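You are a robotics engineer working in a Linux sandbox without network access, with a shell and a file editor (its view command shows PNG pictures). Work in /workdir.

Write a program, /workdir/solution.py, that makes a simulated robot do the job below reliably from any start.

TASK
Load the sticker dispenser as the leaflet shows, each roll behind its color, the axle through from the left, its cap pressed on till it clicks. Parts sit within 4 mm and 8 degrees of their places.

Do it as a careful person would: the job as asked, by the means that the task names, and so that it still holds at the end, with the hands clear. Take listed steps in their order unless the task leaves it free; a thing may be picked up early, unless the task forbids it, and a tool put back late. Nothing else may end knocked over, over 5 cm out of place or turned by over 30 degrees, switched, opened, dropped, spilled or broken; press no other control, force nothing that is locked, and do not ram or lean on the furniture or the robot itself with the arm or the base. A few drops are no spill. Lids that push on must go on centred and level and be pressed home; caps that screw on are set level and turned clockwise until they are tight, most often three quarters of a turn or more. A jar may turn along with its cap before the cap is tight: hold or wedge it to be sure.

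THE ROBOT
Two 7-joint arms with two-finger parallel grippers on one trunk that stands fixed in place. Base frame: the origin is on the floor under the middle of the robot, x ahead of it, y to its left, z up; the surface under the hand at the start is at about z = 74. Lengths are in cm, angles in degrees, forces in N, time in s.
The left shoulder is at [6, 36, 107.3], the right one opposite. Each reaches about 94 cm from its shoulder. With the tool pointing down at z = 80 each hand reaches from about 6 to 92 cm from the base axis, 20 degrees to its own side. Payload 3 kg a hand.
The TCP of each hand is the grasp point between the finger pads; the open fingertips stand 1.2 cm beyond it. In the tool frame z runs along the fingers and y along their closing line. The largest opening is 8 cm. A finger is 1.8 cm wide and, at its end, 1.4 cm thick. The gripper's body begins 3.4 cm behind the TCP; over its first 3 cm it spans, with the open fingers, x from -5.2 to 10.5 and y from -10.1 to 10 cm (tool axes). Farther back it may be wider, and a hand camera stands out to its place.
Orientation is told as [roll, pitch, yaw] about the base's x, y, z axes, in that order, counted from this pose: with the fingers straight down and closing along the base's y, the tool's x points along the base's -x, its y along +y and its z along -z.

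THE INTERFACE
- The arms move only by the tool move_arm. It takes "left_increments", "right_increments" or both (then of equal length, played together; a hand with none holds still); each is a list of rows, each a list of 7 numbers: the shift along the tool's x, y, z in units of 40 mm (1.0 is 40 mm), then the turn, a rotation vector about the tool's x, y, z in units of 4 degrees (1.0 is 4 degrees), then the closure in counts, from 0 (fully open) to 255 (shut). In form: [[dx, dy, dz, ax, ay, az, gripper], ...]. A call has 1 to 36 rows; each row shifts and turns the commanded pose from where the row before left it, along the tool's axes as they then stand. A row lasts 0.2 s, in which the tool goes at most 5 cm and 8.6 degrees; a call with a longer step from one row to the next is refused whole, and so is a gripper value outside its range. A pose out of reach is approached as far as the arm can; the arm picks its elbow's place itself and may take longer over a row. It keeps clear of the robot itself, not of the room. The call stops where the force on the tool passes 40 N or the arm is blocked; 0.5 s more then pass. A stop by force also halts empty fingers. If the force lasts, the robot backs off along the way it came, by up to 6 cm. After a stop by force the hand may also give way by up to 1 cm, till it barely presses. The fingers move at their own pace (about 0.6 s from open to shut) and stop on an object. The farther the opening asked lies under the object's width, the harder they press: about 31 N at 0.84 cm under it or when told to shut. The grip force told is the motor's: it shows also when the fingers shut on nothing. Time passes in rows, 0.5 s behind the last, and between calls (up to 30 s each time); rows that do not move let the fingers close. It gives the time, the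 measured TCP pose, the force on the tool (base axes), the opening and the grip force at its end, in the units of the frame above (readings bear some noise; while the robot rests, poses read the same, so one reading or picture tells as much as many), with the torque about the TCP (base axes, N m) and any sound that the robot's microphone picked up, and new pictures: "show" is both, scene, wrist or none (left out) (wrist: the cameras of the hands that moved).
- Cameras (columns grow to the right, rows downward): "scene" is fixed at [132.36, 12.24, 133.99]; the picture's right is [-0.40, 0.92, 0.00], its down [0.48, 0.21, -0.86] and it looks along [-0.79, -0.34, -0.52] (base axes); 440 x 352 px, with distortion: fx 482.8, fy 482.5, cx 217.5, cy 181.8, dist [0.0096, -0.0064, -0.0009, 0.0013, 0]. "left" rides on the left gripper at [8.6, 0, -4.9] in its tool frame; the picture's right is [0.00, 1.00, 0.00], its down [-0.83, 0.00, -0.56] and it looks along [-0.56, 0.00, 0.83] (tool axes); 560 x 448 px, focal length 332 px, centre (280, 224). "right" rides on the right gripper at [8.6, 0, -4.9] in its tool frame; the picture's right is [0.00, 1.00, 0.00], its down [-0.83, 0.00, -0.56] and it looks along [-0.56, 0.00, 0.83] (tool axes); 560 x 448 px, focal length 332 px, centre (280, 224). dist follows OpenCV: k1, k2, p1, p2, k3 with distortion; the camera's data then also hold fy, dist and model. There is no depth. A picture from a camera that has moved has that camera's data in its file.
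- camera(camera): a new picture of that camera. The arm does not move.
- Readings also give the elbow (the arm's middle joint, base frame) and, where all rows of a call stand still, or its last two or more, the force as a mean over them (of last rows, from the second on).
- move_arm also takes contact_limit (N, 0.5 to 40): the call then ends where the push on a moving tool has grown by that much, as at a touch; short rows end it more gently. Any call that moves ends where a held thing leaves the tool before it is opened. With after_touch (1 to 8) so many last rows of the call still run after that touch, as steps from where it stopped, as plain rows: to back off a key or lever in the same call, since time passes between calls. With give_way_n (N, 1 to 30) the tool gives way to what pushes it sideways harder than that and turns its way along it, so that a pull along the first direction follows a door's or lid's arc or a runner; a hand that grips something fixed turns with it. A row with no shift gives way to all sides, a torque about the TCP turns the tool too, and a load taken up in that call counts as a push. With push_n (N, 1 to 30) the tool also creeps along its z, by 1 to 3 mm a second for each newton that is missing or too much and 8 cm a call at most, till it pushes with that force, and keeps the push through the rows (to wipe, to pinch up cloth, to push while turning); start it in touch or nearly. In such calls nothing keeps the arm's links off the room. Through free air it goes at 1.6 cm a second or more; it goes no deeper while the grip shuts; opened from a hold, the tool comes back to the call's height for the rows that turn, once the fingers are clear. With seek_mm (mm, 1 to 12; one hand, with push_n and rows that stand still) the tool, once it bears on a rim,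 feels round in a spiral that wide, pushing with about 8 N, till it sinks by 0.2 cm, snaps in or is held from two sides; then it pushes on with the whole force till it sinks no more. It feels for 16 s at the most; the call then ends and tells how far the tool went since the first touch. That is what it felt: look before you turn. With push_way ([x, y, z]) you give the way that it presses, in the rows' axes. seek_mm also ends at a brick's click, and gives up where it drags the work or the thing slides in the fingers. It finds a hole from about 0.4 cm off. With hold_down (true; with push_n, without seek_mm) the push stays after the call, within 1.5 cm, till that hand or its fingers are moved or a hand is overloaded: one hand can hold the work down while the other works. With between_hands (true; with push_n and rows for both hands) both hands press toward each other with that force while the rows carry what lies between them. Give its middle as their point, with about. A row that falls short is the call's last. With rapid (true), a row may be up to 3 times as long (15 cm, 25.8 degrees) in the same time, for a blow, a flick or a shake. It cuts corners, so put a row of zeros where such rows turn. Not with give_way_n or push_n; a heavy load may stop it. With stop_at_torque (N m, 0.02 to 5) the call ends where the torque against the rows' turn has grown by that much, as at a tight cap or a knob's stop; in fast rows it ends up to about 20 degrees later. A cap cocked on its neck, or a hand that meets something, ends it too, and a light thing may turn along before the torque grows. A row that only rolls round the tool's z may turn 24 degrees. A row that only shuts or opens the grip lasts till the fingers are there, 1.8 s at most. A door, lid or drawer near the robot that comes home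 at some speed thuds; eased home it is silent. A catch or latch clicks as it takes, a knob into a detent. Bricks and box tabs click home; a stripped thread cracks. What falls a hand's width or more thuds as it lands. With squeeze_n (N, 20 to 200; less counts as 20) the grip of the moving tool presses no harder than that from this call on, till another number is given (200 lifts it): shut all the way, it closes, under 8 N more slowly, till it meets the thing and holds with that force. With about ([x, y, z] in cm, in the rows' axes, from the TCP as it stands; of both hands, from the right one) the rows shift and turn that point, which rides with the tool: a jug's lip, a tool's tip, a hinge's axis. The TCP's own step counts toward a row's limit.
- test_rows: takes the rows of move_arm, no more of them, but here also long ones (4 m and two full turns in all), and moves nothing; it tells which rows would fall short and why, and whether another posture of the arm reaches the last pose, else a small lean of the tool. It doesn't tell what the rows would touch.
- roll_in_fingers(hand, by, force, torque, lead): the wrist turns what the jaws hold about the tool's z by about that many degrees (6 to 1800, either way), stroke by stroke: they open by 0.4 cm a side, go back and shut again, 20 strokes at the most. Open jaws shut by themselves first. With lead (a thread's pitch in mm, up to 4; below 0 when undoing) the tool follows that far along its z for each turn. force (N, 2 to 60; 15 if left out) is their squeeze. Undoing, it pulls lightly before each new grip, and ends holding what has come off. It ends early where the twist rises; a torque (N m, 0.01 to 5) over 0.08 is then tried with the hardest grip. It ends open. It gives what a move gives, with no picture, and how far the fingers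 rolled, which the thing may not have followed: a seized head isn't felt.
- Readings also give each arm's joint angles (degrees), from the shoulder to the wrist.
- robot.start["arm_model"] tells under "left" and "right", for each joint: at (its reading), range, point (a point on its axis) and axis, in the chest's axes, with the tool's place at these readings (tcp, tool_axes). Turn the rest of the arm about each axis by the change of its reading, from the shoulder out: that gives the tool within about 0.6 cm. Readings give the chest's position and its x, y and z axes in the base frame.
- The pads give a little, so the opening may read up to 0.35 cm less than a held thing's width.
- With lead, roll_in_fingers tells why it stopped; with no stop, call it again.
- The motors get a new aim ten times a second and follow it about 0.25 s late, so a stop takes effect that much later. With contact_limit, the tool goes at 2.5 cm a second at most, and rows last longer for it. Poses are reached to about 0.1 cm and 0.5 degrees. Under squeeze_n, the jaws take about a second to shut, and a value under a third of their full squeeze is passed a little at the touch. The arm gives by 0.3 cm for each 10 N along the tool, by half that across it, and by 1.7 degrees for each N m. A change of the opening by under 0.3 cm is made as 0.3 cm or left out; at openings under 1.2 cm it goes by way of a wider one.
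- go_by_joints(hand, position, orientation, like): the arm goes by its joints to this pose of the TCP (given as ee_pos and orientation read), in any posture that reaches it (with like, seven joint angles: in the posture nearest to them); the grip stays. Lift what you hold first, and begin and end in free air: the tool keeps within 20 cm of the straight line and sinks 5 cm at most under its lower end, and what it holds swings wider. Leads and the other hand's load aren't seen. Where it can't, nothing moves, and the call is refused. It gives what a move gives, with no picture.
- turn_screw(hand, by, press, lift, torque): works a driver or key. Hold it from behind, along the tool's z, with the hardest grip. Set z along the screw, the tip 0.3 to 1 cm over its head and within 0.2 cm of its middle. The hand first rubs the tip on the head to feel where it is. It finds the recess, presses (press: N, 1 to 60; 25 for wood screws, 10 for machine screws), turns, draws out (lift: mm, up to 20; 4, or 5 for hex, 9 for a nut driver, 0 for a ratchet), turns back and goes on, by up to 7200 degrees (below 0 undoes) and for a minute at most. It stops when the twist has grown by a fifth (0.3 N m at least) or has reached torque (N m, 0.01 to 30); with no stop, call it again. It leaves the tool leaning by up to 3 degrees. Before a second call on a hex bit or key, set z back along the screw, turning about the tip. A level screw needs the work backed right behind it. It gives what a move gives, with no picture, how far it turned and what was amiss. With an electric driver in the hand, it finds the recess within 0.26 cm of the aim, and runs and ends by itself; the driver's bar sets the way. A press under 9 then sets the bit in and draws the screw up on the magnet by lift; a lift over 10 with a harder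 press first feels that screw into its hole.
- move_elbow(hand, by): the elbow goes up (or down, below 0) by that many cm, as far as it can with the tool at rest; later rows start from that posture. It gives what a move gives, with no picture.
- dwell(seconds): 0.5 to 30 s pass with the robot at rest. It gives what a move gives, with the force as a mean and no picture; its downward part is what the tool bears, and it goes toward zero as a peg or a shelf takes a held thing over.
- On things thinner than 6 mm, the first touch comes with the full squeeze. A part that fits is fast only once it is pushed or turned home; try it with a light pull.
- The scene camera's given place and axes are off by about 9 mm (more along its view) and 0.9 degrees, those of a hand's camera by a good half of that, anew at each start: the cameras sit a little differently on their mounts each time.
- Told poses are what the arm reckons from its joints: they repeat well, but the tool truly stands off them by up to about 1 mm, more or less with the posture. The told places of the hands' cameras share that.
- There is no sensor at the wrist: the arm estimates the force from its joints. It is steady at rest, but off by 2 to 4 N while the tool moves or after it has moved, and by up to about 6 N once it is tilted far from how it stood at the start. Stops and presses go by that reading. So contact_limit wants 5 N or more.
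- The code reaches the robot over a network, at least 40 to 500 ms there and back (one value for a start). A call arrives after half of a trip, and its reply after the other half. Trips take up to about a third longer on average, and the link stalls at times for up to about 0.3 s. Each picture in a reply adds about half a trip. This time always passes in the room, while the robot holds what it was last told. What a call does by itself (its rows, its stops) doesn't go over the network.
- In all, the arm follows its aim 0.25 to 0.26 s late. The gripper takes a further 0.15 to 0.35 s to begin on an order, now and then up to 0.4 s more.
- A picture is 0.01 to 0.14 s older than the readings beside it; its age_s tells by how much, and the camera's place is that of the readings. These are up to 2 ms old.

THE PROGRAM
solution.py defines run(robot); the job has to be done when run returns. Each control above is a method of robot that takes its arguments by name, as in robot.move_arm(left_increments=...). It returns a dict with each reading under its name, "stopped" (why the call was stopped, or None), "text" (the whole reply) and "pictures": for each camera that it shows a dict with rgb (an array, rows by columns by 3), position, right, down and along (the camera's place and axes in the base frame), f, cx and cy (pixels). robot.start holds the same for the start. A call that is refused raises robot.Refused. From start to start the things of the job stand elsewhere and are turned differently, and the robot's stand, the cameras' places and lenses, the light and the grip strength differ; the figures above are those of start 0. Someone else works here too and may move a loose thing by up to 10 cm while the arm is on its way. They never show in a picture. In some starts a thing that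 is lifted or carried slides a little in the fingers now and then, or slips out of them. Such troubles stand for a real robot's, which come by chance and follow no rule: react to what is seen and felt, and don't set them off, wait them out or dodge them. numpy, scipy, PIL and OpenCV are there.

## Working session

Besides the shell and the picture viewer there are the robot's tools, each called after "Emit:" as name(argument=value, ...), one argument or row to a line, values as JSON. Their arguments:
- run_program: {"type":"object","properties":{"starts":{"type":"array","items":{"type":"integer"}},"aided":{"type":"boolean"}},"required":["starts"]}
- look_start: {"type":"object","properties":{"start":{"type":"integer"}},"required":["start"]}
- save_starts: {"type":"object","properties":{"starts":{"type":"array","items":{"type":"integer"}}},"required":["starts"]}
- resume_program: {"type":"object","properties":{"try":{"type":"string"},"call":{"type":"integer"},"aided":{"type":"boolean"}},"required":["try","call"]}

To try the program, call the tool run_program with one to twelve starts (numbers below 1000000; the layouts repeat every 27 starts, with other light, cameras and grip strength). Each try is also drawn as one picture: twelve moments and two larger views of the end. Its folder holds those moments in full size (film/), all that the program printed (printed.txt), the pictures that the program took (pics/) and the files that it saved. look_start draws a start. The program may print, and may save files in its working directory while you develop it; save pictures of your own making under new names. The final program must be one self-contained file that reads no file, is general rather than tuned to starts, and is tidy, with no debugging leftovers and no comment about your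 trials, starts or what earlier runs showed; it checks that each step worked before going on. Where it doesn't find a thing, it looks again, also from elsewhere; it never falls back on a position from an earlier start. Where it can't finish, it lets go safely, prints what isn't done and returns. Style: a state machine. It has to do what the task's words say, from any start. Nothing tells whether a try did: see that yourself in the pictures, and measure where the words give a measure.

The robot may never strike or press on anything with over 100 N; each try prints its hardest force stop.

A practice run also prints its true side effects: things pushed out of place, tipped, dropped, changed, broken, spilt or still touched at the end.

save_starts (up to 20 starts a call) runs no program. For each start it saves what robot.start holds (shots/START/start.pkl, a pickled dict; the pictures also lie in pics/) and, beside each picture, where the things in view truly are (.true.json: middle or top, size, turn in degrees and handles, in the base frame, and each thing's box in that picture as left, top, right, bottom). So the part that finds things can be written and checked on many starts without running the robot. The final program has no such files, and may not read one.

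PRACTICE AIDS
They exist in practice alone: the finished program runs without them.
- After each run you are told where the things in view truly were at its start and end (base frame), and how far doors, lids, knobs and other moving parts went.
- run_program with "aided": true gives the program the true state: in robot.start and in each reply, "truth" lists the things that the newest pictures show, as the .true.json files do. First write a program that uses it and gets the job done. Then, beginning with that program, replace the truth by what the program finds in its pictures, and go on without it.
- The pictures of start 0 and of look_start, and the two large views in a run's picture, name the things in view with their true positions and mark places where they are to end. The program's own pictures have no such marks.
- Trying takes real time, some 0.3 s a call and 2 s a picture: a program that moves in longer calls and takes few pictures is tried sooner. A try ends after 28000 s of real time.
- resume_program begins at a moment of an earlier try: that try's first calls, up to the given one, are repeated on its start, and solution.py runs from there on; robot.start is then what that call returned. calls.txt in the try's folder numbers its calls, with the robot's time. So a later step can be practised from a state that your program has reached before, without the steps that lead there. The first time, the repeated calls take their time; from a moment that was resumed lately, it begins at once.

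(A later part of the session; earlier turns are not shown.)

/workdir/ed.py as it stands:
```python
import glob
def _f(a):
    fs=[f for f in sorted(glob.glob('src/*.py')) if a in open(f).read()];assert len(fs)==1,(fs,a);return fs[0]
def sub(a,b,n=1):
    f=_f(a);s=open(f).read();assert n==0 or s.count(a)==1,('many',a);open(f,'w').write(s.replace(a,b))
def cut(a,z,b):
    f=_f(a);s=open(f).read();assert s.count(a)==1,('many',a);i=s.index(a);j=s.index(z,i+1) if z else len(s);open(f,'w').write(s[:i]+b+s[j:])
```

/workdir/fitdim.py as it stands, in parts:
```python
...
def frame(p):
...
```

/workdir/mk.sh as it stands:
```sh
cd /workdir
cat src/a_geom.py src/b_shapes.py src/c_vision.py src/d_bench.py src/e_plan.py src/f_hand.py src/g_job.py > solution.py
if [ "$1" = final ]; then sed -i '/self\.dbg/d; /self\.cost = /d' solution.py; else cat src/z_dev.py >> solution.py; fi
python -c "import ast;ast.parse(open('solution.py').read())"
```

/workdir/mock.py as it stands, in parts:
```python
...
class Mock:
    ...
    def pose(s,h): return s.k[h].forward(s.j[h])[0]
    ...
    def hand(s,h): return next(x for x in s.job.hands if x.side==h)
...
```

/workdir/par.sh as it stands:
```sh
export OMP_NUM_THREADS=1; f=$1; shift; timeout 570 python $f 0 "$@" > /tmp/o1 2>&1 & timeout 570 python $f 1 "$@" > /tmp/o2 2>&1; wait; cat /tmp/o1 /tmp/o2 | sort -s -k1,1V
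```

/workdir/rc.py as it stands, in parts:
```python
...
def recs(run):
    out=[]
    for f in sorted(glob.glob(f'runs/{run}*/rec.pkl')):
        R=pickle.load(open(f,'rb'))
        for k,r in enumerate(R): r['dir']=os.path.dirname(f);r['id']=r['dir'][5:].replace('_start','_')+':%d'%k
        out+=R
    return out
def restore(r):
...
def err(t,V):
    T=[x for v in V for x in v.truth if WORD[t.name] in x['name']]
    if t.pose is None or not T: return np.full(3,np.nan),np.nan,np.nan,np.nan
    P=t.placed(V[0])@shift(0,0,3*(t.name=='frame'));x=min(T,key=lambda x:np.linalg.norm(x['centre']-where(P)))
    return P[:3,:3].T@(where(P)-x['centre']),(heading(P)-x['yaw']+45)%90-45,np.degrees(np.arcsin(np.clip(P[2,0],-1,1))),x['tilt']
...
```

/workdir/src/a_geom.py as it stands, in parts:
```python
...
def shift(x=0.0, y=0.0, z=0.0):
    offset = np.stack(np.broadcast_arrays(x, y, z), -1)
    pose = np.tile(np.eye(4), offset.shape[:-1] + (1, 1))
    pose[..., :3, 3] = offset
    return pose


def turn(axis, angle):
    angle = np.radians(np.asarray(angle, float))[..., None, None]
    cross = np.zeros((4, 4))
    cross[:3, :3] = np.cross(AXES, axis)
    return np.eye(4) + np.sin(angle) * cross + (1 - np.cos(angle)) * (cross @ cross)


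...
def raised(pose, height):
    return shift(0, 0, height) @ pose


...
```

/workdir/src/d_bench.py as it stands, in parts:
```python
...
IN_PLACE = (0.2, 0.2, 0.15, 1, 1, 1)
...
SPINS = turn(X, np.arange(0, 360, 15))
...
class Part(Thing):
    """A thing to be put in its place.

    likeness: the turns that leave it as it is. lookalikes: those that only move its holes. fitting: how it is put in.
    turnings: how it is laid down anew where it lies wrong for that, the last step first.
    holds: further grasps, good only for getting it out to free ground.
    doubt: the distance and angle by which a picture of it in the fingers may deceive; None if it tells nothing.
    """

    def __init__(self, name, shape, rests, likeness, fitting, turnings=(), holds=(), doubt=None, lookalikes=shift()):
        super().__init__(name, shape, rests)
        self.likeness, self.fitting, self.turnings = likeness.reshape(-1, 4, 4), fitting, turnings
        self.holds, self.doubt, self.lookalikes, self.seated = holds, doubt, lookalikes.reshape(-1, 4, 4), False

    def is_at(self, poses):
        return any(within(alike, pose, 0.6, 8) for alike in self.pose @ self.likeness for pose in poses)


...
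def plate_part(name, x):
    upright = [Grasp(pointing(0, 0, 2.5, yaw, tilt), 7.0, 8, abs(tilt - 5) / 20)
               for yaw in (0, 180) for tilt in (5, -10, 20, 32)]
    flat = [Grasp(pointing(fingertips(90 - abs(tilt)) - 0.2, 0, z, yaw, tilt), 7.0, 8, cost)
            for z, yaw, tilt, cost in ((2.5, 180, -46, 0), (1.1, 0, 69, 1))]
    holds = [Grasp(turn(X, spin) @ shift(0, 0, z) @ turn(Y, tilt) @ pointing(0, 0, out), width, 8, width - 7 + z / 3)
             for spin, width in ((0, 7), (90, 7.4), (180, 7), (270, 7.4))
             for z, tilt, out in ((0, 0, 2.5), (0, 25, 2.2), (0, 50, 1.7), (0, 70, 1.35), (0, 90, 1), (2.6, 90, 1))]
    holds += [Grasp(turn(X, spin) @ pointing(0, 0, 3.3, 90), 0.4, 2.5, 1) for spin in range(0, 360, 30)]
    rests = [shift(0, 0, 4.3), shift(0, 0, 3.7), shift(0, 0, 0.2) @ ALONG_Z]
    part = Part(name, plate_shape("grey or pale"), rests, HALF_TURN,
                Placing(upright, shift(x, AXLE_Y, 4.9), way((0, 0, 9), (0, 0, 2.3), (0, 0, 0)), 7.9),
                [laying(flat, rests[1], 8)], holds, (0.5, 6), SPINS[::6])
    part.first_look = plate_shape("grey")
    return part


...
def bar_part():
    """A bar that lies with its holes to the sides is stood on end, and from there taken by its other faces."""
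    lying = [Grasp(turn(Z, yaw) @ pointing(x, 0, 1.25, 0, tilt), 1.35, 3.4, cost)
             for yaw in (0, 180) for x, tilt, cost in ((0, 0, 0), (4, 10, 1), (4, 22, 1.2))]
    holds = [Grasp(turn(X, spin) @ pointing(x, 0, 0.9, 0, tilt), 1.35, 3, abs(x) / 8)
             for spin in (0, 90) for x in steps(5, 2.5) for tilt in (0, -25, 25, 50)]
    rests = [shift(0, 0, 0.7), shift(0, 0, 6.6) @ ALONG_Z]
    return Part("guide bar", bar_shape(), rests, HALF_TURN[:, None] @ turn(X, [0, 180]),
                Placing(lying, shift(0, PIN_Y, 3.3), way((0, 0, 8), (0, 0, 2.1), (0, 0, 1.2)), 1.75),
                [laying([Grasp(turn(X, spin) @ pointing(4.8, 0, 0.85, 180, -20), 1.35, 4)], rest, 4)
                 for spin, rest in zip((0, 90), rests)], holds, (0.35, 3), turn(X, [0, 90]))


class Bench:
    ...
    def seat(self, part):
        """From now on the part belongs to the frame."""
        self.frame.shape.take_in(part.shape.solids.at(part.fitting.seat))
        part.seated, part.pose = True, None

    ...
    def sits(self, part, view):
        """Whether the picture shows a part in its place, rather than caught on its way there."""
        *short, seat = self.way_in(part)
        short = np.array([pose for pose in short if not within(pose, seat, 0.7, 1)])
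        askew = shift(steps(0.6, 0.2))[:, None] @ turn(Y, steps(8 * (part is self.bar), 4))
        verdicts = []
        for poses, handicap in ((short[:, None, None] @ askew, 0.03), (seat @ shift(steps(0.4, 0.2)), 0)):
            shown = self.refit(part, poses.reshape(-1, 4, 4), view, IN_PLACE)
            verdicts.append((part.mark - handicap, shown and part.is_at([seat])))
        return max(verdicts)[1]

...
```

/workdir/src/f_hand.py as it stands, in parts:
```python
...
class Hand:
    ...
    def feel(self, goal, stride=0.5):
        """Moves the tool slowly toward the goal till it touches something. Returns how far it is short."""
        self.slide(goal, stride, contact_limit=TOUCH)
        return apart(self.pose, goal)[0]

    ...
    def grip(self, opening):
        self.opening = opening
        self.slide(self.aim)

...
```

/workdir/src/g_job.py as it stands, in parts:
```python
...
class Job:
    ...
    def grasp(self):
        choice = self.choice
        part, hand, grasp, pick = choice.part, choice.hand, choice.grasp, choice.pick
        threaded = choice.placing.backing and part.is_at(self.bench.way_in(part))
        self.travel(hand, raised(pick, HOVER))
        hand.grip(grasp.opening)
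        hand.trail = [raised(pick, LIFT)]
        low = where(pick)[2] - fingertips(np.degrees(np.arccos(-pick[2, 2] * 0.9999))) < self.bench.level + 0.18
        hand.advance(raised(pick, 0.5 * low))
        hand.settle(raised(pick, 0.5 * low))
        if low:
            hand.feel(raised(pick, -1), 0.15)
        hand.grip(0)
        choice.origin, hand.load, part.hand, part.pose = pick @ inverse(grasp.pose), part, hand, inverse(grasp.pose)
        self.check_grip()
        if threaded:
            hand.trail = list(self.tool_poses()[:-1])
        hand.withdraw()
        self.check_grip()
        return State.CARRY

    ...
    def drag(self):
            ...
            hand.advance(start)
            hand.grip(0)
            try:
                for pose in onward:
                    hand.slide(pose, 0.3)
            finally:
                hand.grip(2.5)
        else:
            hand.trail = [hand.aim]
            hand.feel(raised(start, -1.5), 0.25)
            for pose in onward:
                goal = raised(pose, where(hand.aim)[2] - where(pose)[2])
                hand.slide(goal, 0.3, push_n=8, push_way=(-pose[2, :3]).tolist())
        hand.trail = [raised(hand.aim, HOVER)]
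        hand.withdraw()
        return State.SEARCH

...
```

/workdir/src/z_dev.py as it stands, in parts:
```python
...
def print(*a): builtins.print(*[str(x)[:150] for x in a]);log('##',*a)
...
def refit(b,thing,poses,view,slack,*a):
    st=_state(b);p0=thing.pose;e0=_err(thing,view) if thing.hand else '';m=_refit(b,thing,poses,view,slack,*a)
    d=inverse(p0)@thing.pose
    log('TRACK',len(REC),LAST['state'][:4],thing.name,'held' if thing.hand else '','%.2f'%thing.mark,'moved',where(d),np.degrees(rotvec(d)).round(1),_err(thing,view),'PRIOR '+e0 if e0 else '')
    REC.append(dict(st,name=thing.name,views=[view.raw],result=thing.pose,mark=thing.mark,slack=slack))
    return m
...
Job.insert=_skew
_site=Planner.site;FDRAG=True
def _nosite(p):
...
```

Emit:
run_program(
  starts=[427,435,438,439,440,441],
  aided=true,
)

```text
start 427: the program ran to its end; ended at 1057 s after 518 calls; force stops 0; side effects: none; picture: runs/038_start427/film.png
truly, at the start (base frame, cm): dispenser frame middle [60.9, -24.8, 77.0], turned 93.0 degrees; green sticker roll middle [35.3, -22.7, 77.7], turned -30.0 degrees; yellow sticker roll middle [47.2, -21.6, 77.7], turned -30.0 degrees; red sticker roll middle [41.3, -22.2, 77.7], turned -29.0 degrees; spacer plate middle [79.6, -10.7, 78.3], turned -175.0 degrees; spacer plate middle [75.2, -11.1, 78.3], turned -175.0 degrees; dispenser axle middle [62.4, -11.6, 76.3], turned -85.0 degrees; guide bar middle [62.8, -2.3, 74.7], turned 22.0 degrees; axle cap middle [46.5, -5.6, 75.0], turned 124.0 degrees; leaflet middle [58.4, -45.4, 87.3], turned -175.0 degrees
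truly, at the end (base frame, cm): dispenser frame middle [37.5, -7.1, 77.0], turned -86.0 degrees; green sticker roll middle [38.7, -3.0, 78.3], turned -176.0 degrees; yellow sticker roll middle [38.9, -7.0, 78.3], turned 4.0 degrees; red sticker roll middle [39.2, -10.9, 78.3], turned 4.0 degrees; spacer plate middle [38.8, -5.0, 78.9], turned 94.0 degrees; spacer plate middle [39.0, -9.0, 78.9], turned -86.0 degrees; dispenser axle middle [38.9, -6.8, 78.3], turned 4.0 degrees; guide bar middle [29.5, -8.4, 74.7], turned -89.0 degrees; axle cap middle [39.4, -14.1, 78.3], turned -176.0 degrees
Setback in APPROACH: the frame is not where it should be
Setback in GRASP: stopped in row 4 (right hand): the held thing left the tool; the commanded pose is now the measured one
Setback in VERIFY: the guide bar is not to be seen in its place
Not in place: guide bar

start 435: the program ran to its end; ended at 620 s after 371 calls; force stops 0; side effects: none; picture: runs/038_start435/film.png
truly, at the start (base frame, cm): dispenser frame middle [63.8, -25.5, 77.0], turned -168.0 degrees; green sticker roll middle [30.8, -18.8, 77.7], turned -38.0 degrees; yellow sticker roll middle [42.8, -19.5, 77.7], turned -39.0 degrees; red sticker roll middle [36.8, -19.1, 77.7], turned -37.0 degrees; spacer plate middle [76.4, -13.6, 78.3], turned 176.0 degrees; spacer plate middle [72.0, -13.3, 78.3], turned 176.0 degrees; dispenser axle middle [59.2, -11.9, 76.3], turned -94.0 degrees; guide bar middle [65.0, -0.4, 74.7], turned 153.0 degrees; axle cap middle [39.4, -12.6, 75.0], turned 100.0 degrees; leaflet middle [55.7, -46.6, 87.3], turned 177.0 degrees; cherry lip balm middle [103.0, -1.4, 80.6], turned 176.0 degrees; cherry lip balm middle [102.6, -7.4, 80.6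], turned 176.0 degrees; apricot lip balm middle [102.3, -13.4, 80.6], turned 176.0 degrees
truly, at the end (base frame, cm): dispenser frame middle [56.7, -24.1, 77.0], turned -45.0 degrees; green sticker roll middle [54.8, -20.3, 78.4], turned -135.0 degrees; yellow sticker roll middle [57.7, -23.2, 78.3], turned 45.0 degrees; red sticker roll middle [60.6, -26.0, 78.3], turned 45.0 degrees; spacer plate middle [59.1, -24.5, 78.9], turned 135.0 degrees; spacer plate middle [56.2, -21.7, 78.9], turned 135.0 degrees; dispenser axle middle [57.5, -23.0, 78.3], turned 45.0 degrees; guide bar middle [54.2, -26.4, 77.3], turned 135.0 degrees; axle cap middle [62.7, -28.1, 78.3], turned 45.0 degrees
Setback in VERIFY: the cap is not where it should be
The dispenser is loaded.

start 438: the program ran to its end; ended at 503 s after 320 calls; force stops 0; side effects: none; picture: runs/038_start438/film.png
truly, at the start (base frame, cm): dispenser frame middle [63.1, -24.6, 77.0], turned 26.0 degrees; green sticker roll middle [32.5, -22.4, 77.7], turned -29.0 degrees; yellow sticker roll middle [44.5, -21.3, 77.7], turned -30.0 degrees; red sticker roll middle [38.5, -21.8, 77.7], turned -28.0 degrees; spacer plate middle [76.8, -10.2, 78.3], turned -175.0 degrees; spacer plate middle [72.3, -10.6, 78.3], turned -175.0 degrees; dispenser axle middle [59.5, -11.2, 76.3], turned -85.0 degrees; guide bar middle [66.4, 1.5, 74.7], turned 6.0 degrees; axle cap middle [52.2, -0.7, 75.0], turned 92.0 degrees; leaflet middle [62.6, -45.9, 87.3], turned -177.0 degrees
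truly, at the end (base frame, cm): dispenser frame middle [43.1, -7.3, 77.0], turned -85.0 degrees; green sticker roll middle [44.2, -3.0, 78.4], turned 5.0 degrees; yellow sticker roll middle [44.5, -7.3, 78.4], turned 5.0 degrees; red sticker roll middle [44.8, -11.2, 78.3], turned -175.0 degrees; spacer plate middle [44.3, -5.2, 78.9], turned -85.0 degrees; spacer plate middle [44.7, -9.2, 78.9], turned -85.0 degrees; dispenser axle middle [44.5, -7.0, 78.3], turned 5.0 degrees; guide bar middle [40.1, -7.3, 79.0], turned 95.0 degrees; axle cap middle [45.1, -14.3, 78.3], turned -175.0 degrees
The dispenser is loaded.

start 439: the program ran to its end; ended at 570 s after 344 calls; force stops 0; side effects: none; picture: runs/038_start439/film.png
truly, at the start (base frame, cm): dispenser frame middle [55.1, -23.3, 77.0], turned 175.0 degrees; green sticker roll middle [29.9, -17.8, 77.7], turned -38.0 degrees; yellow sticker roll middle [41.9, -18.5, 77.7], turned -39.0 degrees; red sticker roll middle [35.9, -18.1, 77.7], turned -37.0 degrees; spacer plate middle [75.6, -12.6, 78.3], turned 176.0 degrees; spacer plate middle [71.1, -12.3, 78.3], turned 176.0 degrees; dispenser axle middle [58.4, -10.9, 76.3], turned -94.0 degrees; guide bar middle [49.1, -1.6, 74.7], turned -40.0 degrees; axle cap middle [46.7, -9.2, 75.0], turned 62.0 degrees; leaflet middle [46.8, -42.9, 87.3], turned 169.0 degrees
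truly, at the end (base frame, cm): dispenser frame middle [54.1, -24.1, 77.0], turned -21.0 degrees; green sticker roll middle [50.7, -21.3, 78.4], turned 69.0 degrees; yellow sticker roll middle [54.6, -22.8, 78.4], turned 69.0 degrees; red sticker roll middle [58.2, -24.2, 78.3], turned -111.0 degrees; spacer plate middle [52.7, -22.1, 78.9], turned -21.0 degrees; spacer plate middle [56.4, -23.5, 78.9], turned 159.0 degrees; dispenser axle middle [54.4, -22.8, 78.3], turned 69.0 degrees; guide bar middle [52.9, -27.2, 77.3], turned -21.0 degrees; axle cap middle [61.2, -25.4, 78.3], turned 69.0 degrees
Setback in GRASP: the left hand met something on its way
The dispenser is loaded.

start 440: the program ran to its end; ended at 954 s after 442 calls; force stops 0; side effects: none; picture: runs/038_start440/film.png
truly, at the start (base frame, cm): dispenser frame middle [56.7, -16.8, 77.0], turned -92.0 degrees; green sticker roll middle [32.2, -15.5, 77.7], turned -31.0 degrees; yellow sticker roll middle [44.2, -14.6, 77.7], turned -31.0 degrees; red sticker roll middle [38.2, -15.0, 77.7], turned -29.0 degrees; spacer plate middle [76.7, -4.2, 78.3], turned -176.0 degrees; spacer plate middle [72.3, -4.5, 78.3], turned -176.0 degrees; dispenser axle middle [59.4, -4.8, 76.3], turned -86.0 degrees; guide bar middle [48.8, 4.0, 74.7], turned 172.0 degrees; axle cap middle [36.0, -2.1, 75.0], turned -59.0 degrees; leaflet middle [61.7, -39.5, 87.3], turned -178.0 degrees
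truly, at the end (base frame, cm): dispenser frame middle [58.6, -19.1, 77.0], turned -16.0 degrees; green sticker roll middle [54.9, -16.7, 78.4], turned 74.0 degrees; yellow sticker roll middle [59.0, -17.8, 78.3], turned 74.0 degrees; red sticker roll middle [62.9, -18.9, 78.3], turned -106.0 degrees; spacer plate middle [60.9, -18.3, 78.9], turned 164.0 degrees; spacer plate middle [57.0, -17.3, 78.9], turned -16.0 degrees; dispenser axle middle [58.8, -17.7, 78.3], turned 74.0 degrees; guide bar middle [57.6, -22.5, 77.3], turned -16.0 degrees; axle cap middle [65.8, -19.7, 78.3], turned 74.0 degrees
Setback in GRASP: stopped in row 6 (right hand): the held thing left the tool; the commanded pose is now the measured one
Setback in GRASP: stopped in row 4 (right hand): the held thing left the tool; the commanded pose is now the measured one
Setback in VERIFY: the guide bar is not to be seen in its place
The dispenser is loaded.

start 441: the program ran to its end; ended at 616 s after 356 calls; force stops 0; side effects: none; picture: runs/038_start441/film.png
truly, at the start (base frame, cm): dispenser frame middle [75.2, -26.0, 77.0], turned -92.0 degrees; green sticker roll middle [33.3, -21.4, 77.7], turned -34.0 degrees; yellow sticker roll middle [45.3, -21.1, 77.7], turned -34.0 degrees; red sticker roll middle [39.3, -21.2, 77.7], turned -33.0 degrees; spacer plate middle [78.4, -12.5, 78.3], turned -179.0 degrees; spacer plate middle [73.9, -12.6, 78.3], turned -179.0 degrees; dispenser axle middle [61.1, -12.2, 76.3], turned -89.0 degrees; guide bar middle [87.1, -8.5, 74.7], turned -19.0 degrees; axle cap middle [46.4, -12.7, 75.0], turned -44.0 degrees; leaflet middle [64.8, -46.9, 87.3], turned -179.0 degrees
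truly, at the end (base frame, cm): dispenser frame middle [38.0, -6.1, 77.0], turned -95.0 degrees; green sticker roll middle [39.7, -2.0, 78.3], turned 175.0 degrees; yellow sticker roll middle [39.4, -6.2, 78.3], turned -5.0 degrees; red sticker roll middle [39.0, -10.0, 78.3], turned -5.0 degrees; spacer plate middle [39.5, -4.2, 78.9], turned -95.0 degrees; spacer plate middle [39.2, -8.1, 78.9], turned -95.0 degrees; dispenser axle middle [39.4, -6.0, 78.3], turned -5.0 degrees; guide bar middle [28.2, -5.8, 74.7], turned -109.0 degrees; axle cap middle [38.7, -13.3, 78.3], turned -5.0 degrees
Setback in VERIFY: the cap is not where it should be
The dispenser is loaded.
```

```bash
cd /workdir && cut -c1-100 /tmp/mc | grep -v "OK\|loaded" | head; for r in 438 441 440 427; do echo == $r; awk '/SKEW/{p=1} p{print}' runs/038_start$r/log.txt | grep -E "SKEW|TRACK|LOCATE|PLANNED|##" | sed -E 's/\((left|right) hand\)//; s/, as far.*//; s/ \[[^][]*\[[^][]*\]\]//; s/  */ /g'| cut -c1-140 | head -16; done; grep -hB2 "cap is not where" runs/038*/log.txt | cut -c1-150; for r in runs/038*; do awk '/^DRAG/{p=1} p{print} /^LOCATE/{exit}' $r/log.txt | grep -E "g 0.[3-6]|LOCATE" | sed -E 's/ \[[^][]*\[[^][]*\]\]//; s/  */ /g' | sed -n '1p;4,5p' | cut -c1-110; done
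```

```text
100 1 ok 29s arm0.4rel frame r9[43 -2]|moved[ 72 -21]-4|frame r9[43 -2]|Tcap l0[ 54 -18]
101 1 ok 31s arm4.7pre frame l0[ 42 -10]|moved[ 62 -26]26|frame r2[ 43 -10]|Tcap r0[ 57 -30]
102 1 ok 32s arm-0.6thr frame l3[ 56 -20]|moved[ 63 -21]93|frame r3[ 56 -20]|Tcap l0[51 0]
103 1 ok 23s arm5.2pre frame r5[37 -8]|moved[ 69 -23]86|frame r5[37 -8]|Tcap l0[51 -9]
104 1 ok 31s arm0.3thr frame r3[ 57 -19]|moved[ 69 -20]-152|frame r3[ 57 -19]|Tcap l0[39 -3]
105 1 ok 31s arm-0.2rel frame r3[ 52 -26]|moved[ 61 -25]72|frame r0[ 52 -26]|Tcap l0[36 -9]
106 1 ok 30s arm0.2thr frame r0[48 0]|moved[ 69 -22]-168|frame r0[48 0]|Tcap r0[ 63 -21]
107 1 ok 37s arm0.3thr frame l1[60 3]|moved[82 0]-14|DRAG|frame l0[60 3]|Tcap l0[ 69 -15]
108 1 ok 29s arm-0.0thr frame r0[46 -5]|moved[ 65 -28]174|frame r9[46 -5]|Tcap r0[ 57 -24]
109 1 ok 37s arm-0.2rel frame r0[ 60 -17]|moved[ 63 -20]10|frame r0[ 60 -17]|Tcap l0[45 0]
== 438
## SKEW [ 0.32 -0.24 -0.5 ] -0.409040493131237
TRACK 51 veri frame 0.34 moved [ 0.01 -0.01 -0. ] [ 0. -0. 0.1] err [ 0.01 -0.03 -0.01] yaw -0.4 tilt 0.0/0 
TRACK 52 veri guide bar 0.20 moved [-0.24 0.17 1.68] [-0.1 -0.6 -1.7] err [ 0.01 -0.27 -0.03] yaw -2.2 tilt 0.6/18 
TRACK 53 veri guide bar 0.18 moved [ 0.14 0.01 -1.67] [-0. 0.4 0.9] err [ 0.16 -0.27 -1.7 ] yaw -1.3 tilt 0.2/18 
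## The dispenser is loaded.
== 441
## SKEW [-0.14 0.34 -0.5 ] -0.4234619338972581
TRACK 54 veri frame 0.51 moved [ 0.01 0.54 -0. ] [-0. -0. -0.1] err [-0.03 -0. -0.02] yaw -0.2 tilt 0.0/0 
TRACK 55 veri guide bar 0.19 moved [0.82 0.47 1.65] [ 0.8 -7.6 -0.3] err [0.71 6.36 4.09] yaw 13.5 tilt 7.6/180 
TRACK 56 veri guide bar 0.19 moved [-0.84 0.02 -1.48] [0. 7.8 0.2] err [-0.46 6.38 2.57] yaw 13.8 tilt -0.2/180 
## The dispenser is loaded.
== 440
## SKEW [ 0.26 0.29 -0.5 ] 0.8993777970729453
TRACK 55 veri frame 0.23 moved [ 0.02 0.01 -0. ] [ 0. -0. 0.1] err [ 0.04 -0.01 -0.01] yaw 0.7 tilt -0.0/0 
TRACK 56 veri guide bar 0.27 moved [ 0.11 -0.2 1.06] [ 0.2 -8.3 -1.7] err [ 0.16 0.22 -0.28] yaw -0.1 tilt 8.3/26 
TRACK 57 veri guide bar 0.22 moved [-0.16 0.04 -1.06] [-0.2 8.5 0.4] err [ 0.19 0.26 -1.32] yaw 0.3 tilt -0.2/26 
## Setback in VERIFY: the guide bar is not to be seen in its place
LOCATE 58 guide bar 4 0.26 err [-0.04 0.25 -0.21] yaw 0.4 tilt 1.0/26 [ 57.52 -22.55 78.81]
LOCATE 59 guide bar 6 0.33 err [ 0.34 -1.79 0.16] yaw 0.4 tilt -0.5/26 [ 57.76 -23.05 76.81]
LOCATE 60 guide bar 4 0.44 err [ 0.02 0.02 -0. ] yaw 0.3 tilt 1.4/26 [ 57.53 -22.79 78.61]
LOCATE 61 guide bar 4 0.56 err [ 0.02 0.02 -0.03] yaw 0.5 tilt -0.0/0 [ 57.62 -22.49 77.27]
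## The dispenser is loaded.
== 427
## SKEW [-0.42 0. -0.5 ] 1.3541667968171458
TRACK 55 veri frame 0.35 moved [-0.03 0.01 -0. ] [ 0. 0. -0.2] err [ 0.05 -0.04 -0.01] yaw 0.2 tilt 0.0/0 
TRACK 56 veri guide bar 0.09 moved [-0. 0. 0.] [ 0. -0. -0.] err [-0.39 4.32 2.59] yaw 6.4 tilt 0.0/90 
TRACK 57 veri guide bar 0.08 moved [-0. 0. 0.] [ 0. -0. -0.] err [-0.39 4.32 2.59] yaw 6.4 tilt 0.0/90 
## Setback in VERIFY: the guide bar is not to be seen in its place
LOCATE 58 guide bar 4 0.48 err [-0.05 0. -0.01] yaw 0.4 tilt 0.0/90 [29.81 -8.35 74.7 ]
LOCATE 59 guide bar 4 0.49 err [-0.06 0. -0.07] yaw -0.2 tilt 0.0/90 [29.77 -8.34 74.7 ]
LOCATE 60 guide bar 4 0.50 err [-0.07 0. -0.02] yaw 0.1 tilt 0.0/90 [29.72 -8.33 74.7 ]
LOCATE 61 guide bar 4 0.50 err [-0.07 0. -0.01] yaw 0.3 tilt 0.0/90 [29.69 -8.33 74.7 ]
LOCATE 62 guide bar 4 0.49 err [-0.08 -0. 0.06] yaw -0.3 tilt 0.0/90 [29.66 -8.32 74.7 ]
LOCATE 63 guide bar 4 0.49 err [-0.08 -0. 0.02] yaw 0.1 tilt 0.0/90 [29.62 -8.32 74.7 ]
LOCATE 64 guide bar 4 0.49 err [ 0.09 0. -0.06] yaw 0.5 tilt 0.0/90 [29.56 -8.31 74.7 ]
## Not in place: guide bar
  257 mo l 451.4 [39.02, -5.82, 84.85] F [-1.2, -0.1, -1.9] g 8.0   
TRACK 40 veri cap  0.03 moved [0. 0. 0.] [0. 0. 0.] at [39.  -6.  75.1] 90.0 tilt 0.0 
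## Setback in VERIFY: the cap is not where it should be
--
  244 mo r 439.6 [59.99, -24.1, 84.88] F [2.6, 2.2, -0.6] g 8.0   
TRACK 40 veri cap  0.08 moved [0. 0. 0.] [0. 0. 0.] err [-2.    0.5   0.09] yaw 32.0 tilt 0.0/180 
## Setback in VERIFY: the cap is not where it should be
 31 mo r 57.1 [59.32, -19.12, 79.56] F [-0.6, 0.2, 1.0] g 0.5 
 34 mo r 61.2 [60.85, -18.41, 79.49] F [-8.6, -1.1, -0.5] g 0.5 
LOCATE 0 frame 4 0.68 err [ 0.03 -0.03 0. ] yaw -0.1 tilt 0.0/0 [ 62.33 -24.07 74. ]
 31 mo r 55.1 [58.42, -28.08, 79.63] F [1.9, -0.5, -0.7] g 0.51 
 34 mo r 60.6 [53.59, -28.14, 79.63] F [6.6, -3.6, -0.5] g 0.51 
LOCATE 0 frame 4 0.73 err [-0.02 0.05 0. ] yaw -0.3 tilt 0.0/0 [ 58.93 -25.65 74. ]
 31 mo r 47.7 [57.3, -26.05, 79.63] F [1.1, 1.8, 1.7] g 0.49 
 34 mo r 51.2 [55.48, -26.09, 79.65] F [6.6, 1.6, 0.1] g 0.49 
LOCATE 0 frame 4 0.53 err [ 0.01 -0.04 0. ] yaw 0.4 tilt 0.0/0 [ 61.23 -24.83 74. ]
 31 mo r 50.1 [60.65, -25.3, 79.58] F [-0.4, 0.2, 0.0] g 0.49 
 34 mo r 53.8 [62.41, -25.21, 79.49] F [-7.0, 1.0, 0.7] g 0.49 
LOCATE 0 frame 4 0.73 err [-0.01 0.05 0. ] yaw 0.4 tilt 0.0/0 [ 56.81 -23.26 74. ]
 31 mo r 65.7 [58.23, -11.11, 79.64] F [1.3, -1.2, 1.7] g 0.51 
 34 mo r 70.4 [59.45, -12.01, 79.62] F [-6.9, 6.3, 2.5] g 0.51 
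LOCATE 0 frame 4 0.60 err [-0.02 0.01 0. ] yaw 0.2 tilt 0.0/0 [ 57.81 -17.68 74. ]
 31 mo r 53.5 [76.92, -20.44, 79.59] F [2.4, 3.3, -1.0] g 0.51 
 34 mo r 57.4 [75.14, -20.94, 79.58] F [7.4, 5.2, -0.8] g 0.51 
LOCATE 0 frame 4 0.64 err [ 0.12 0.04 -0.01] yaw 0.4 tilt 0.0/0 [ 73.44 -26.62 73.99]
```

```bash
cd /workdir && awk '/SKEW/{p=1} p{print}' runs/038_start427/log.txt | grep -A9 -m1 "^DRAG" | cut -c1-130; for r in 441 435; do grep -B22 -A30 "cap is not where" runs/038_start$r/log.txt | grep -E "^(INSERT|RELEASE|LOCATE|PLANNED)|mo . .*g (2\.|3\.0)" | cut -c1-170; done; cat > t52.py <<'E'
from rc import *
half=int(sys.argv[1]);seen=set()
R=[r for run in ('025','033','034','036') for r in recs(run) if r['state']=='verify' and r.get('slack')==IN_PLACE]
for r in R[half::2]:
    B,p,V=restore(r);v=V[0];k=B.parts.index(p);p.pose=B.frame.pose@p.fitting.seat
    if np.linalg.norm(err(p,V)[0])>.55: continue
    print(p.name.split()[-1],'good','%.2f'%r['mark'],r['id'])
    B.seat(p)
    for q in B.parts[k+1:k+2]+([B.bar] if 2<=k<6 else []):
        q.pose=B.frame.pose@q.fitting.seat;ok=B.sits(q,v);print(q.name.split()[-1],'absent','%.2f'%q.mark,r['id'],ok);q.pose=None
E
sh par.sh t52.py > /tmp/s52; for w in plate roll axle cap bar; do echo "$w good:" $(grep "^$w good" /tmp/s52 | sort -k3,3g | head -8 | cut -d' ' -f3); echo "   absent:" $(grep "^$w absent" /tmp/s52 | sort -k3,3gr | head -8 | cut -d' ' -f3,5); done
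```

```text
DRAG
  381 go r 726.0 [28.88, -7.32, 85.69] F [1.1, 2.4, 1.8] g 7.99 [52, -1, 5, 158, -55, 35, -44]  
  383 mo r 734.8 [28.81, -7.26, 76.58] F [-1.1, 0.5, -0.2] g 7.99  row 34 (right hand): TOUCH, as far along as the tool got 
  384 mo r 736.8 [29.15, -5.83, 76.66] F [-4.3, -6.0, 9.0] g 7.87   
  385 mo r 738.9 [29.53, -3.92, 76.75] F [-2.1, -4.9, 8.6] g 7.9   
  386 mo r 740.9 [29.78, -2.44, 76.02] F [-0.2, 0.7, 1.1] g 7.99   
  387 mo r 742.8 [29.73, -2.48, 85.08] F [0.1, 1.7, -0.2] g 7.99   
SEARCH
  388 go r 744.9 [29.82, -15.4, 97.09] F [0.5, 3.0, 1.0] g 7.99 [43, -31, 0, 164, -6, 52, -43]  
  391 go r 749.6 [36.83, -8.32, 97.1] F [-1.6, -0.5, 0.9] g 7.99 [44, -16, -1, 154, -8, 38, -131]  
  234 mo r 420.2 [46.22, -12.65, 75.62] F [2.6, 1.5, 0.5] g 2.15   
  235 mo r 422.1 [46.24, -12.68, 84.61] F [2.1, 0.6, 0.1] g 2.15   
  236 mo r 423.2 [46.23, -12.68, 87.63] F [1.6, -0.8, -0.7] g 2.15   
INSERT
  239 mo r 430.7 [59.99, -24.24, 82.27] F [2.0, 1.1, -1.8] g 2.11   
  240 mo r 434.0 [60.03, -24.14, 75.85] F [2.1, 0.1, 0.3] g 2.11   
RELEASE
  241 mo r 435.3 [60.02, -24.12, 75.84] F [2.0, 0.2, 0.2] g 3.0   
  242 mo r 437.2 [59.97, -24.1, 84.9] F [2.7, 2.1, -0.7] g 3.0   
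  243 mo r 438.1 [59.99, -24.1, 84.89] F [2.6, 2.2, -0.6] g 3.0   
LOCATE 41 cap 4 0.59 [0.54, 0.05, 0.59, 0.38, 0.54, 0.37, 0.17, [0.67, 0.67]] err [ 0.01 -0.06 -0.01] yaw -27.8 tilt -90.0/180 [ 59.48 -26.06  74.99]
PLANNED cap left turn[1] 0 [ 59.48 -26.06  75.69] -> [ 60.   -27.    73.99] 180 1s
  267 mo l 480.8 [59.45, -26.07, 75.69] F [0.8, -1.5, 0.7] g 2.03   
  268 mo l 482.7 [59.42, -26.03, 84.65] F [1.5, -0.5, -2.2] g 2.03   
  269 mo l 483.8 [59.41, -26.05, 87.64] F [0.9, -1.2, -0.9] g 2.03   
INSERT
  274 mo l 491.1 [59.84, -27.02, 82.29] F [2.7, 0.4, -2.3] g 2.03   
  275 mo l 494.4 [59.89, -27.01, 75.82] F [1.5, -0.5, -1.8] g 2.03   
RELEASE
  247 mo l 431.9 [39.22, -12.76, 75.77] F [-1.4, 0.1, -1.2] g 2.11   
  248 mo l 433.8 [39.24, -12.69, 84.75] F [-1.9, -0.1, -0.8] g 2.11   
  249 mo l 435.0 [39.28, -12.74, 87.74] F [-2.3, 0.6, -1.3] g 2.11   
INSERT
  252 mo l 442.8 [39.03, -5.78, 82.31] F [-2.6, 0.1, 0.3] g 2.11   
  253 mo l 446.0 [39.06, -5.86, 75.89] F [-1.7, -0.5, 2.7] g 2.11   
RELEASE
  254 mo l 447.3 [39.05, -5.86, 75.9] F [-1.7, -0.5, 2.7] g 3.01   
  255 mo l 449.1 [39.02, -5.8, 84.86] F [-1.5, 0.1, -1.6] g 3.01   
  256 mo l 449.9 [39.03, -5.82, 84.85] F [-1.2, -0.1, -2.0] g 3.01   
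LOCATE 41 cap 4 0.63 [0.58, 0.05, 0.63, 0.42, 0.58, 0.37, 0.0, [0.72, 0.72]] at [39.38 -3.17 75.  ] 36.2 tilt -90.0 [39.38 -3.17 75.  ]
PLANNED cap left turn[1] 0 [39.38 -3.17 75.7 ] -> [39. -3. 74.] -90 1s
  286 mo l 499.6 [39.29, -3.24, 75.79] F [-1.8, 0.9, 0.1] g 2.14   
  287 mo l 501.5 [39.18, -3.26, 84.72] F [-1.7, 0.9, -1.0] g 2.14   
  288 mo l 502.5 [39.17, -3.28, 87.73] F [-1.7, 1.8, -0.8] g 2.14   
INSERT
plate good: 0.42 0.42 0.43 0.43 0.43 0.44 0.45 0.46
   absent: 0.11 False 0.11 False 0.11 False 0.10 False 0.10 False 0.09 False 0.09 False 0.09 False
roll good: 0.23 0.24 0.25 0.25 0.25 0.26 0.26 0.26
   absent: 0.21 True 0.21 True 0.21 True 0.21 True 0.20 True 0.20 True 0.20 True 0.20 True
axle good: 0.20 0.27 0.30 0.32 0.33 0.33 0.35 0.39
   absent: 0.00 False 0.00 False 0.00 False 0.00 False 0.00 False 0.00 False 0.00 False 0.00 False
cap good: 0.24 0.25 0.27 0.27 0.27 0.27 0.27 0.28
   absent: 0.00 False 0.00 False 0.00 False 0.00 False 0.00 False 0.00 False 0.00 False 0.00 False
bar good: 0.42 0.42 0.42 0.43 0.43 0.44 0.45 0.45
   absent: 0.23 True 0.21 True 0.21 True 0.20 False 0.19 True 0.19 True 0.19 True 0.19 True
```

```bash
cd /workdir && cat > q.py <<'E'
from ed import *
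sub('''            hand.trail = [hand.aim]
            hand.feel(raised(start, -1.5), 0.25)''','''            hand.grip(0)
            hand.trail = [hand.aim]
            hand.feel(raised(start, -1.5), 0.25)''')
sub('''None if it tells nothing.
    """

    def __init__(self, name, shape, rests, likeness, fitting, turnings=(), holds=(), doubt=None, lookalikes=shift()):
        super().__init__(name, shape, rests)
        self.likeness, self.fitting, self.turnings = likeness.reshape(-1, 4, 4), fitting, turnings
        self.holds, self.doubt, self.lookalikes, self.seated = holds, doubt, lookalikes.reshape(-1, 4, 4), False
''','''None if it tells nothing.
    proof: the mark by which a picture shows that it is in its place.
    """

    def __init__(self, name, shape, rests, likeness, fitting, turnings=(), holds=(), doubt=None, lookalikes=shift(),
                 proof=0.21):
        super().__init__(name, shape, rests)
        self.likeness, self.lookalikes = likeness.reshape(-1, 4, 4), lookalikes.reshape(-1, 4, 4)
        self.fitting, self.turnings, self.holds = fitting, turnings, holds
        self.doubt, self.proof, self.seated = doubt, proof, False
''')
sub("holds, (0.5, 6), SPINS[::6])","holds, (0.5, 6), SPINS[::6], 0.3)")
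sub("holds, (0.35, 3), turn(X, [0, 90]))","holds, (0.35, 3), turn(X, [0, 90]), 0.33)")
sub('''            shown = self.refit(part, poses.reshape(-1, 4, 4), view, IN_PLACE)
            verdicts.append((part.mark - handicap, shown and part.is_at([seat])))''','''            self.refit(part, poses.reshape(-1, 4, 4), view, IN_PLACE)
            verdicts.append((part.mark - handicap, part.mark >= part.proof and part.is_at([seat])))''')
E
python q.py; for f in runs/0{25,33,34,36,37,38}*/log.txt; do awk -v f=$f '/^PLANNED cap .*turn/{p=1} p&&/^INSERT/{q=1} q&&/ mo /{z=$7;g=$(NF)} q&&/^RELEASE/{zz=z} q&&/veri cap/{print substr(f,6,12),zz,$0; exit}' $f; done | sed -E 's/TRACK [0-9]+ veri cap//; s/yaw.*tilt//; s/\] \[[^]]*\] (err|at)/] \1/; s/_start/_/; s/  */ /g' > /tmp/caps; wc -l < /tmp/caps; awk 'NR%2==0' /tmp/caps | cut -c1-90; grep -c "/180" /tmp/caps
```

```text
58
025_150 75.92] 0.47 moved [-0.58 -0.15 -0. ] err [-0.08 -0.15 0.06] 0.0/87 
025_152 75.85] 0.29 moved [-0.03 0.14 -0. ] err [-0.04 -0.08 0.07] 0.0/88 
025_154 75.82] 0.40 moved [-0.15 -0.41 -0. ] err [-0.05 0.09 0.07] -0.0/87 
025_156 75.83] 0.44 moved [ 0.27 -0.4 -0. ] err [-0.01 -0.11 -0.03] 0.0/90 
025_158 75.97] 0.41 moved [-0.08 -0.66 -0. ] err [ 0.02 -0.06 0.02] 0.0/90 
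025_160 75.84] 0.49 moved [ 0.23 -0. -0. ] err [-0.07 0. -0.01] -0.0/87 
033_401 75.87] 0.38 moved [-0.17 0.22 -0. ] err [-0.07 -0.08 -0. ] -0.0/87 
033_403 75.83] 0.48 moved [ 0.22 -0.32 -0. ] err [-0.08 0.08 -0. ] 0.0/90 
033_405 75.81] 0.47 moved [ 0.04 0.25 -0. ] err [ 0.05 0.03 -0. ] 0.0/87 
033_408 75.85] 0.52 moved [ 0.32 0.37 -0. ] err [-0.08 -0.13 -0. ] 0.0/90 
033_410 75.85] 0.49 moved [ 0.1 0.06 -0. ] err [ 0.01 0.11 -0. ] 0.0/90 
034_412 75.82] 0.42 moved [ 0.17 0.03 -0. ] err [-0.03 0.03 -0. ] -0.0/87 
034_414 75.9] 0.45 moved [-0.06 0.34 -0. ] err [-0.06 -0.06 -0. ] -0.0/87 
034_417 75.9] 0.51 moved [ 0.3 -0.1 -0. ] err [-0. -0. -0.] 0.0/90 
034_419 75.85] 0.43 moved [-0.48 0.17 -0. ] err [-0.08 -0.23 -0. ] -0.0/87 
034_421 75.8] 0.43 moved [ 0.35 0.27 -0. ] err [ 0.02 -0.24 -0. ] 0.0/90 
034_433 75.84] 0.42 moved [ 0.21 -0.4 -0. ] err [-0.09 -0.1 -0. ] -0.0/87 
036_416 75.82] 0.40 moved [-0.07 -0.34 -0. ] err [-0.17 -0.04 -0. ] -0.0/87 
036_423 75.84] 0.42 moved [ 0.01 -0.07 -0. ] err [-0.09 0.04 -0. ] 0.0/87 
036_425 75.83] 0.47 moved [ 0.56 0.49 -0. ] err [-0.04 -0.01 -0. ] 0.0/90 
036_427 75.84] 0.45 moved [-0.3 0.21 -0. ] err [ 0.21 -0.38 -0. ] 0.0/90 
036_429 75.86] 0.39 moved [ 0.03 -0.54 -0. ] err [-0.06 -0.14 -0. ] 0.0/90 
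036_431 75.9] 0.45 moved [ 0.08 0.25 -0. ] err [-0.12 -0.05 -0. ] -0.0/87 
037_427 75.83] 0.41 moved [-0.14 -0.41 -0. ] err [ 0.03 -0.32 -0. ] -0.0/87 
037_435 75.9] 0.54 moved [ 0.29 0. -0. ] err [-0.01 0. -0. ] 0.0/90 
037_437 75.87] 0.53 moved [ 0.13 0.37 -0. ] err [ 0.1 -0.08 -0. ] 0.0/90 
038_435 75.89] 0.03 moved [0. 0. 0.] at [39. -6. 75.1] 90.0 tilt 0.0 
038_439 75.86] 0.44 moved [-0.08 0.23 -0. ] err [-0.08 -0.07 -0. ] -0.0/87 
038_441 75.85] 0.08 moved [0. 0. 0.] err [-2. 0.5 0.09] 0.0/180 
1
```

```bash
cd /workdir && sed -i 's/FDRAG=True/FDRAG=False/' src/z_dev.py && sh mk.sh
```

```text
(no output)
```

Emit:
run_program(
  starts=[427,435,438,441],
  aided=true,
)

```text
start 427: the program ran to its end; ended at 1225 s after 687 calls; force stops 0; side effects: sticker bar on the floor; picture: runs/039_start427/film.png
truly, at the start (base frame, cm): dispenser frame middle [60.9, -24.8, 77.0], turned 93.0 degrees; green sticker roll middle [35.3, -22.7, 77.7], turned -30.0 degrees; yellow sticker roll middle [47.2, -21.6, 77.7], turned -30.0 degrees; red sticker roll middle [41.3, -22.2, 77.7], turned -29.0 degrees; spacer plate middle [79.6, -10.7, 78.3], turned -175.0 degrees; spacer plate middle [75.2, -11.1, 78.3], turned -175.0 degrees; dispenser axle middle [62.4, -11.6, 76.3], turned -85.0 degrees; guide bar middle [62.8, -2.3, 74.7], turned 22.0 degrees; axle cap middle [46.5, -5.6, 75.0], turned 124.0 degrees; leaflet middle [58.4, -45.4, 87.3], turned -175.0 degrees
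truly, at the end (base frame, cm): dispenser frame middle [37.5, -7.4, 77.0], turned -85.0 degrees; green sticker roll middle [38.6, -3.4, 78.3], turned 5.0 degrees; yellow sticker roll middle [38.9, -7.2, 78.3], turned 5.0 degrees; red sticker roll middle [39.3, -11.3, 78.3], turned -175.0 degrees; spacer plate middle [38.7, -5.3, 78.9], turned 95.0 degrees; spacer plate middle [39.1, -9.2, 78.9], turned -85.0 degrees; dispenser axle middle [38.9, -7.1, 78.3], turned 5.0 degrees; axle cap middle [39.5, -14.4, 78.3], turned -175.0 degrees
Setback in GRASP: stopped in row 2 (left hand): the held thing left the tool; the commanded pose is now the measured one
Setback in VERIFY: the guide bar is not to be seen in its place
Not in place: guide bar

start 435: the program ran to its end; ended at 1061 s after 599 calls; force stops 0; side effects: none; picture: runs/039_start435/film.png
truly, at the start (base frame, cm): dispenser frame middle [63.8, -25.5, 77.0], turned -168.0 degrees; green sticker roll middle [30.8, -18.8, 77.7], turned -38.0 degrees; yellow sticker roll middle [42.8, -19.5, 77.7], turned -39.0 degrees; red sticker roll middle [36.8, -19.1, 77.7], turned -37.0 degrees; spacer plate middle [76.4, -13.6, 78.3], turned 176.0 degrees; spacer plate middle [72.0, -13.3, 78.3], turned 176.0 degrees; dispenser axle middle [59.2, -11.9, 76.3], turned -94.0 degrees; guide bar middle [65.0, -0.4, 74.7], turned 153.0 degrees; axle cap middle [39.4, -12.6, 75.0], turned 100.0 degrees; leaflet middle [55.7, -46.6, 87.3], turned 177.0 degrees; cherry lip balm middle [103.0, -1.4, 80.6], turned 176.0 degrees; cherry lip balm middle [102.6, -7.4, 80.6], turned 176.0 degrees; apricot lip balm middle [102.3, -13.4, 80.6], turned 176.0 degrees
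truly, at the end (base frame, cm): dispenser frame middle [56.0, -24.0, 77.0], turned -45.0 degrees; green sticker roll middle [54.0, -20.1, 78.4], turned 45.0 degrees; yellow sticker roll middle [57.2, -23.2, 78.4], turned 45.0 degrees; red sticker roll middle [59.9, -25.9, 78.3], turned 45.0 degrees; spacer plate middle [58.4, -24.5, 78.9], turned 135.0 degrees; spacer plate middle [55.6, -21.6, 78.9], turned 135.0 degrees; dispenser axle middle [56.9, -22.9, 78.3], turned 45.0 degrees; guide bar middle [53.6, -26.4, 77.3], turned 135.0 degrees; axle cap middle [62.1, -28.1, 78.3], turned -135.0 degrees
Setback in GRASP: stopped in row 6 (right hand): the held thing left the tool; the commanded pose is now the measured one
Setback in GRASP: stopped in row 6 (right hand): the held thing left the tool; the commanded pose is now the measured one
Setback in VERIFY: the guide bar is not to be seen in its place
The dispenser is loaded.

start 438: the program ran to its end; ended at 801 s after 515 calls; force stops 0; side effects: none; picture: runs/039_start438/film.png
truly, at the start (base frame, cm): dispenser frame middle [63.1, -24.6, 77.0], turned 26.0 degrees; green sticker roll middle [32.5, -22.4, 77.7], turned -29.0 degrees; yellow sticker roll middle [44.5, -21.3, 77.7], turned -30.0 degrees; red sticker roll middle [38.5, -21.8, 77.7], turned -28.0 degrees; spacer plate middle [76.8, -10.2, 78.3], turned -175.0 degrees; spacer plate middle [72.3, -10.6, 78.3], turned -175.0 degrees; dispenser axle middle [59.5, -11.2, 76.3], turned -85.0 degrees; guide bar middle [66.4, 1.5, 74.7], turned 6.0 degrees; axle cap middle [52.2, -0.7, 75.0], turned 92.0 degrees; leaflet middle [62.6, -45.9, 87.3], turned -177.0 degrees
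truly, at the end (base frame, cm): dispenser frame middle [43.1, -7.2, 77.0], turned -85.0 degrees; green sticker roll middle [44.2, -3.0, 78.3], turned 5.0 degrees; yellow sticker roll middle [44.5, -7.1, 78.4], turned 5.0 degrees; red sticker roll middle [44.9, -11.3, 78.3], turned 5.0 degrees; spacer plate middle [44.4, -5.1, 78.9], turned 95.0 degrees; spacer plate middle [44.7, -9.1, 78.9], turned -85.0 degrees; dispenser axle middle [44.5, -6.9, 78.3], turned 5.0 degrees; guide bar middle [39.8, -7.5, 77.3], turned -85.0 degrees; axle cap middle [45.1, -14.2, 78.3], turned -175.0 degrees
Setback in VERIFY: the guide bar is not to be seen in its place
The dispenser is loaded.

start 441: the program ran to its end; ended at 560 s after 335 calls; force stops 0; side effects: none; picture: runs/039_start441/film.png
truly, at the start (base frame, cm): dispenser frame middle [75.2, -26.0, 77.0], turned -92.0 degrees; green sticker roll middle [33.3, -21.4, 77.7], turned -34.0 degrees; yellow sticker roll middle [45.3, -21.1, 77.7], turned -34.0 degrees; red sticker roll middle [39.3, -21.2, 77.7], turned -33.0 degrees; spacer plate middle [78.4, -12.5, 78.3], turned -179.0 degrees; spacer plate middle [73.9, -12.6, 78.3], turned -179.0 degrees; dispenser axle middle [61.1, -12.2, 76.3], turned -89.0 degrees; guide bar middle [87.1, -8.5, 74.7], turned -19.0 degrees; axle cap middle [46.4, -12.7, 75.0], turned -44.0 degrees; leaflet middle [64.8, -46.9, 87.3], turned -179.0 degrees
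truly, at the end (base frame, cm): dispenser frame middle [38.0, -6.1, 77.0], turned -95.0 degrees; green sticker roll middle [39.7, -2.4, 78.4], turned -5.0 degrees; yellow sticker roll middle [39.4, -6.2, 78.4], turned -5.0 degrees; red sticker roll middle [39.1, -10.2, 78.3], turned -5.0 degrees; spacer plate middle [39.2, -8.2, 78.9], turned -95.0 degrees; spacer plate middle [39.5, -4.2, 78.9], turned -95.0 degrees; dispenser axle middle [39.4, -6.1, 78.3], turned -5.0 degrees; guide bar middle [34.6, -5.9, 77.3], turned -95.0 degrees; axle cap middle [38.8, -13.4, 78.3], turned 175.0 degrees
Setback in CARRY: stopped (right hand): the held thing left the tool; the commanded pose is now the measured one
The dispenser is loaded.
```

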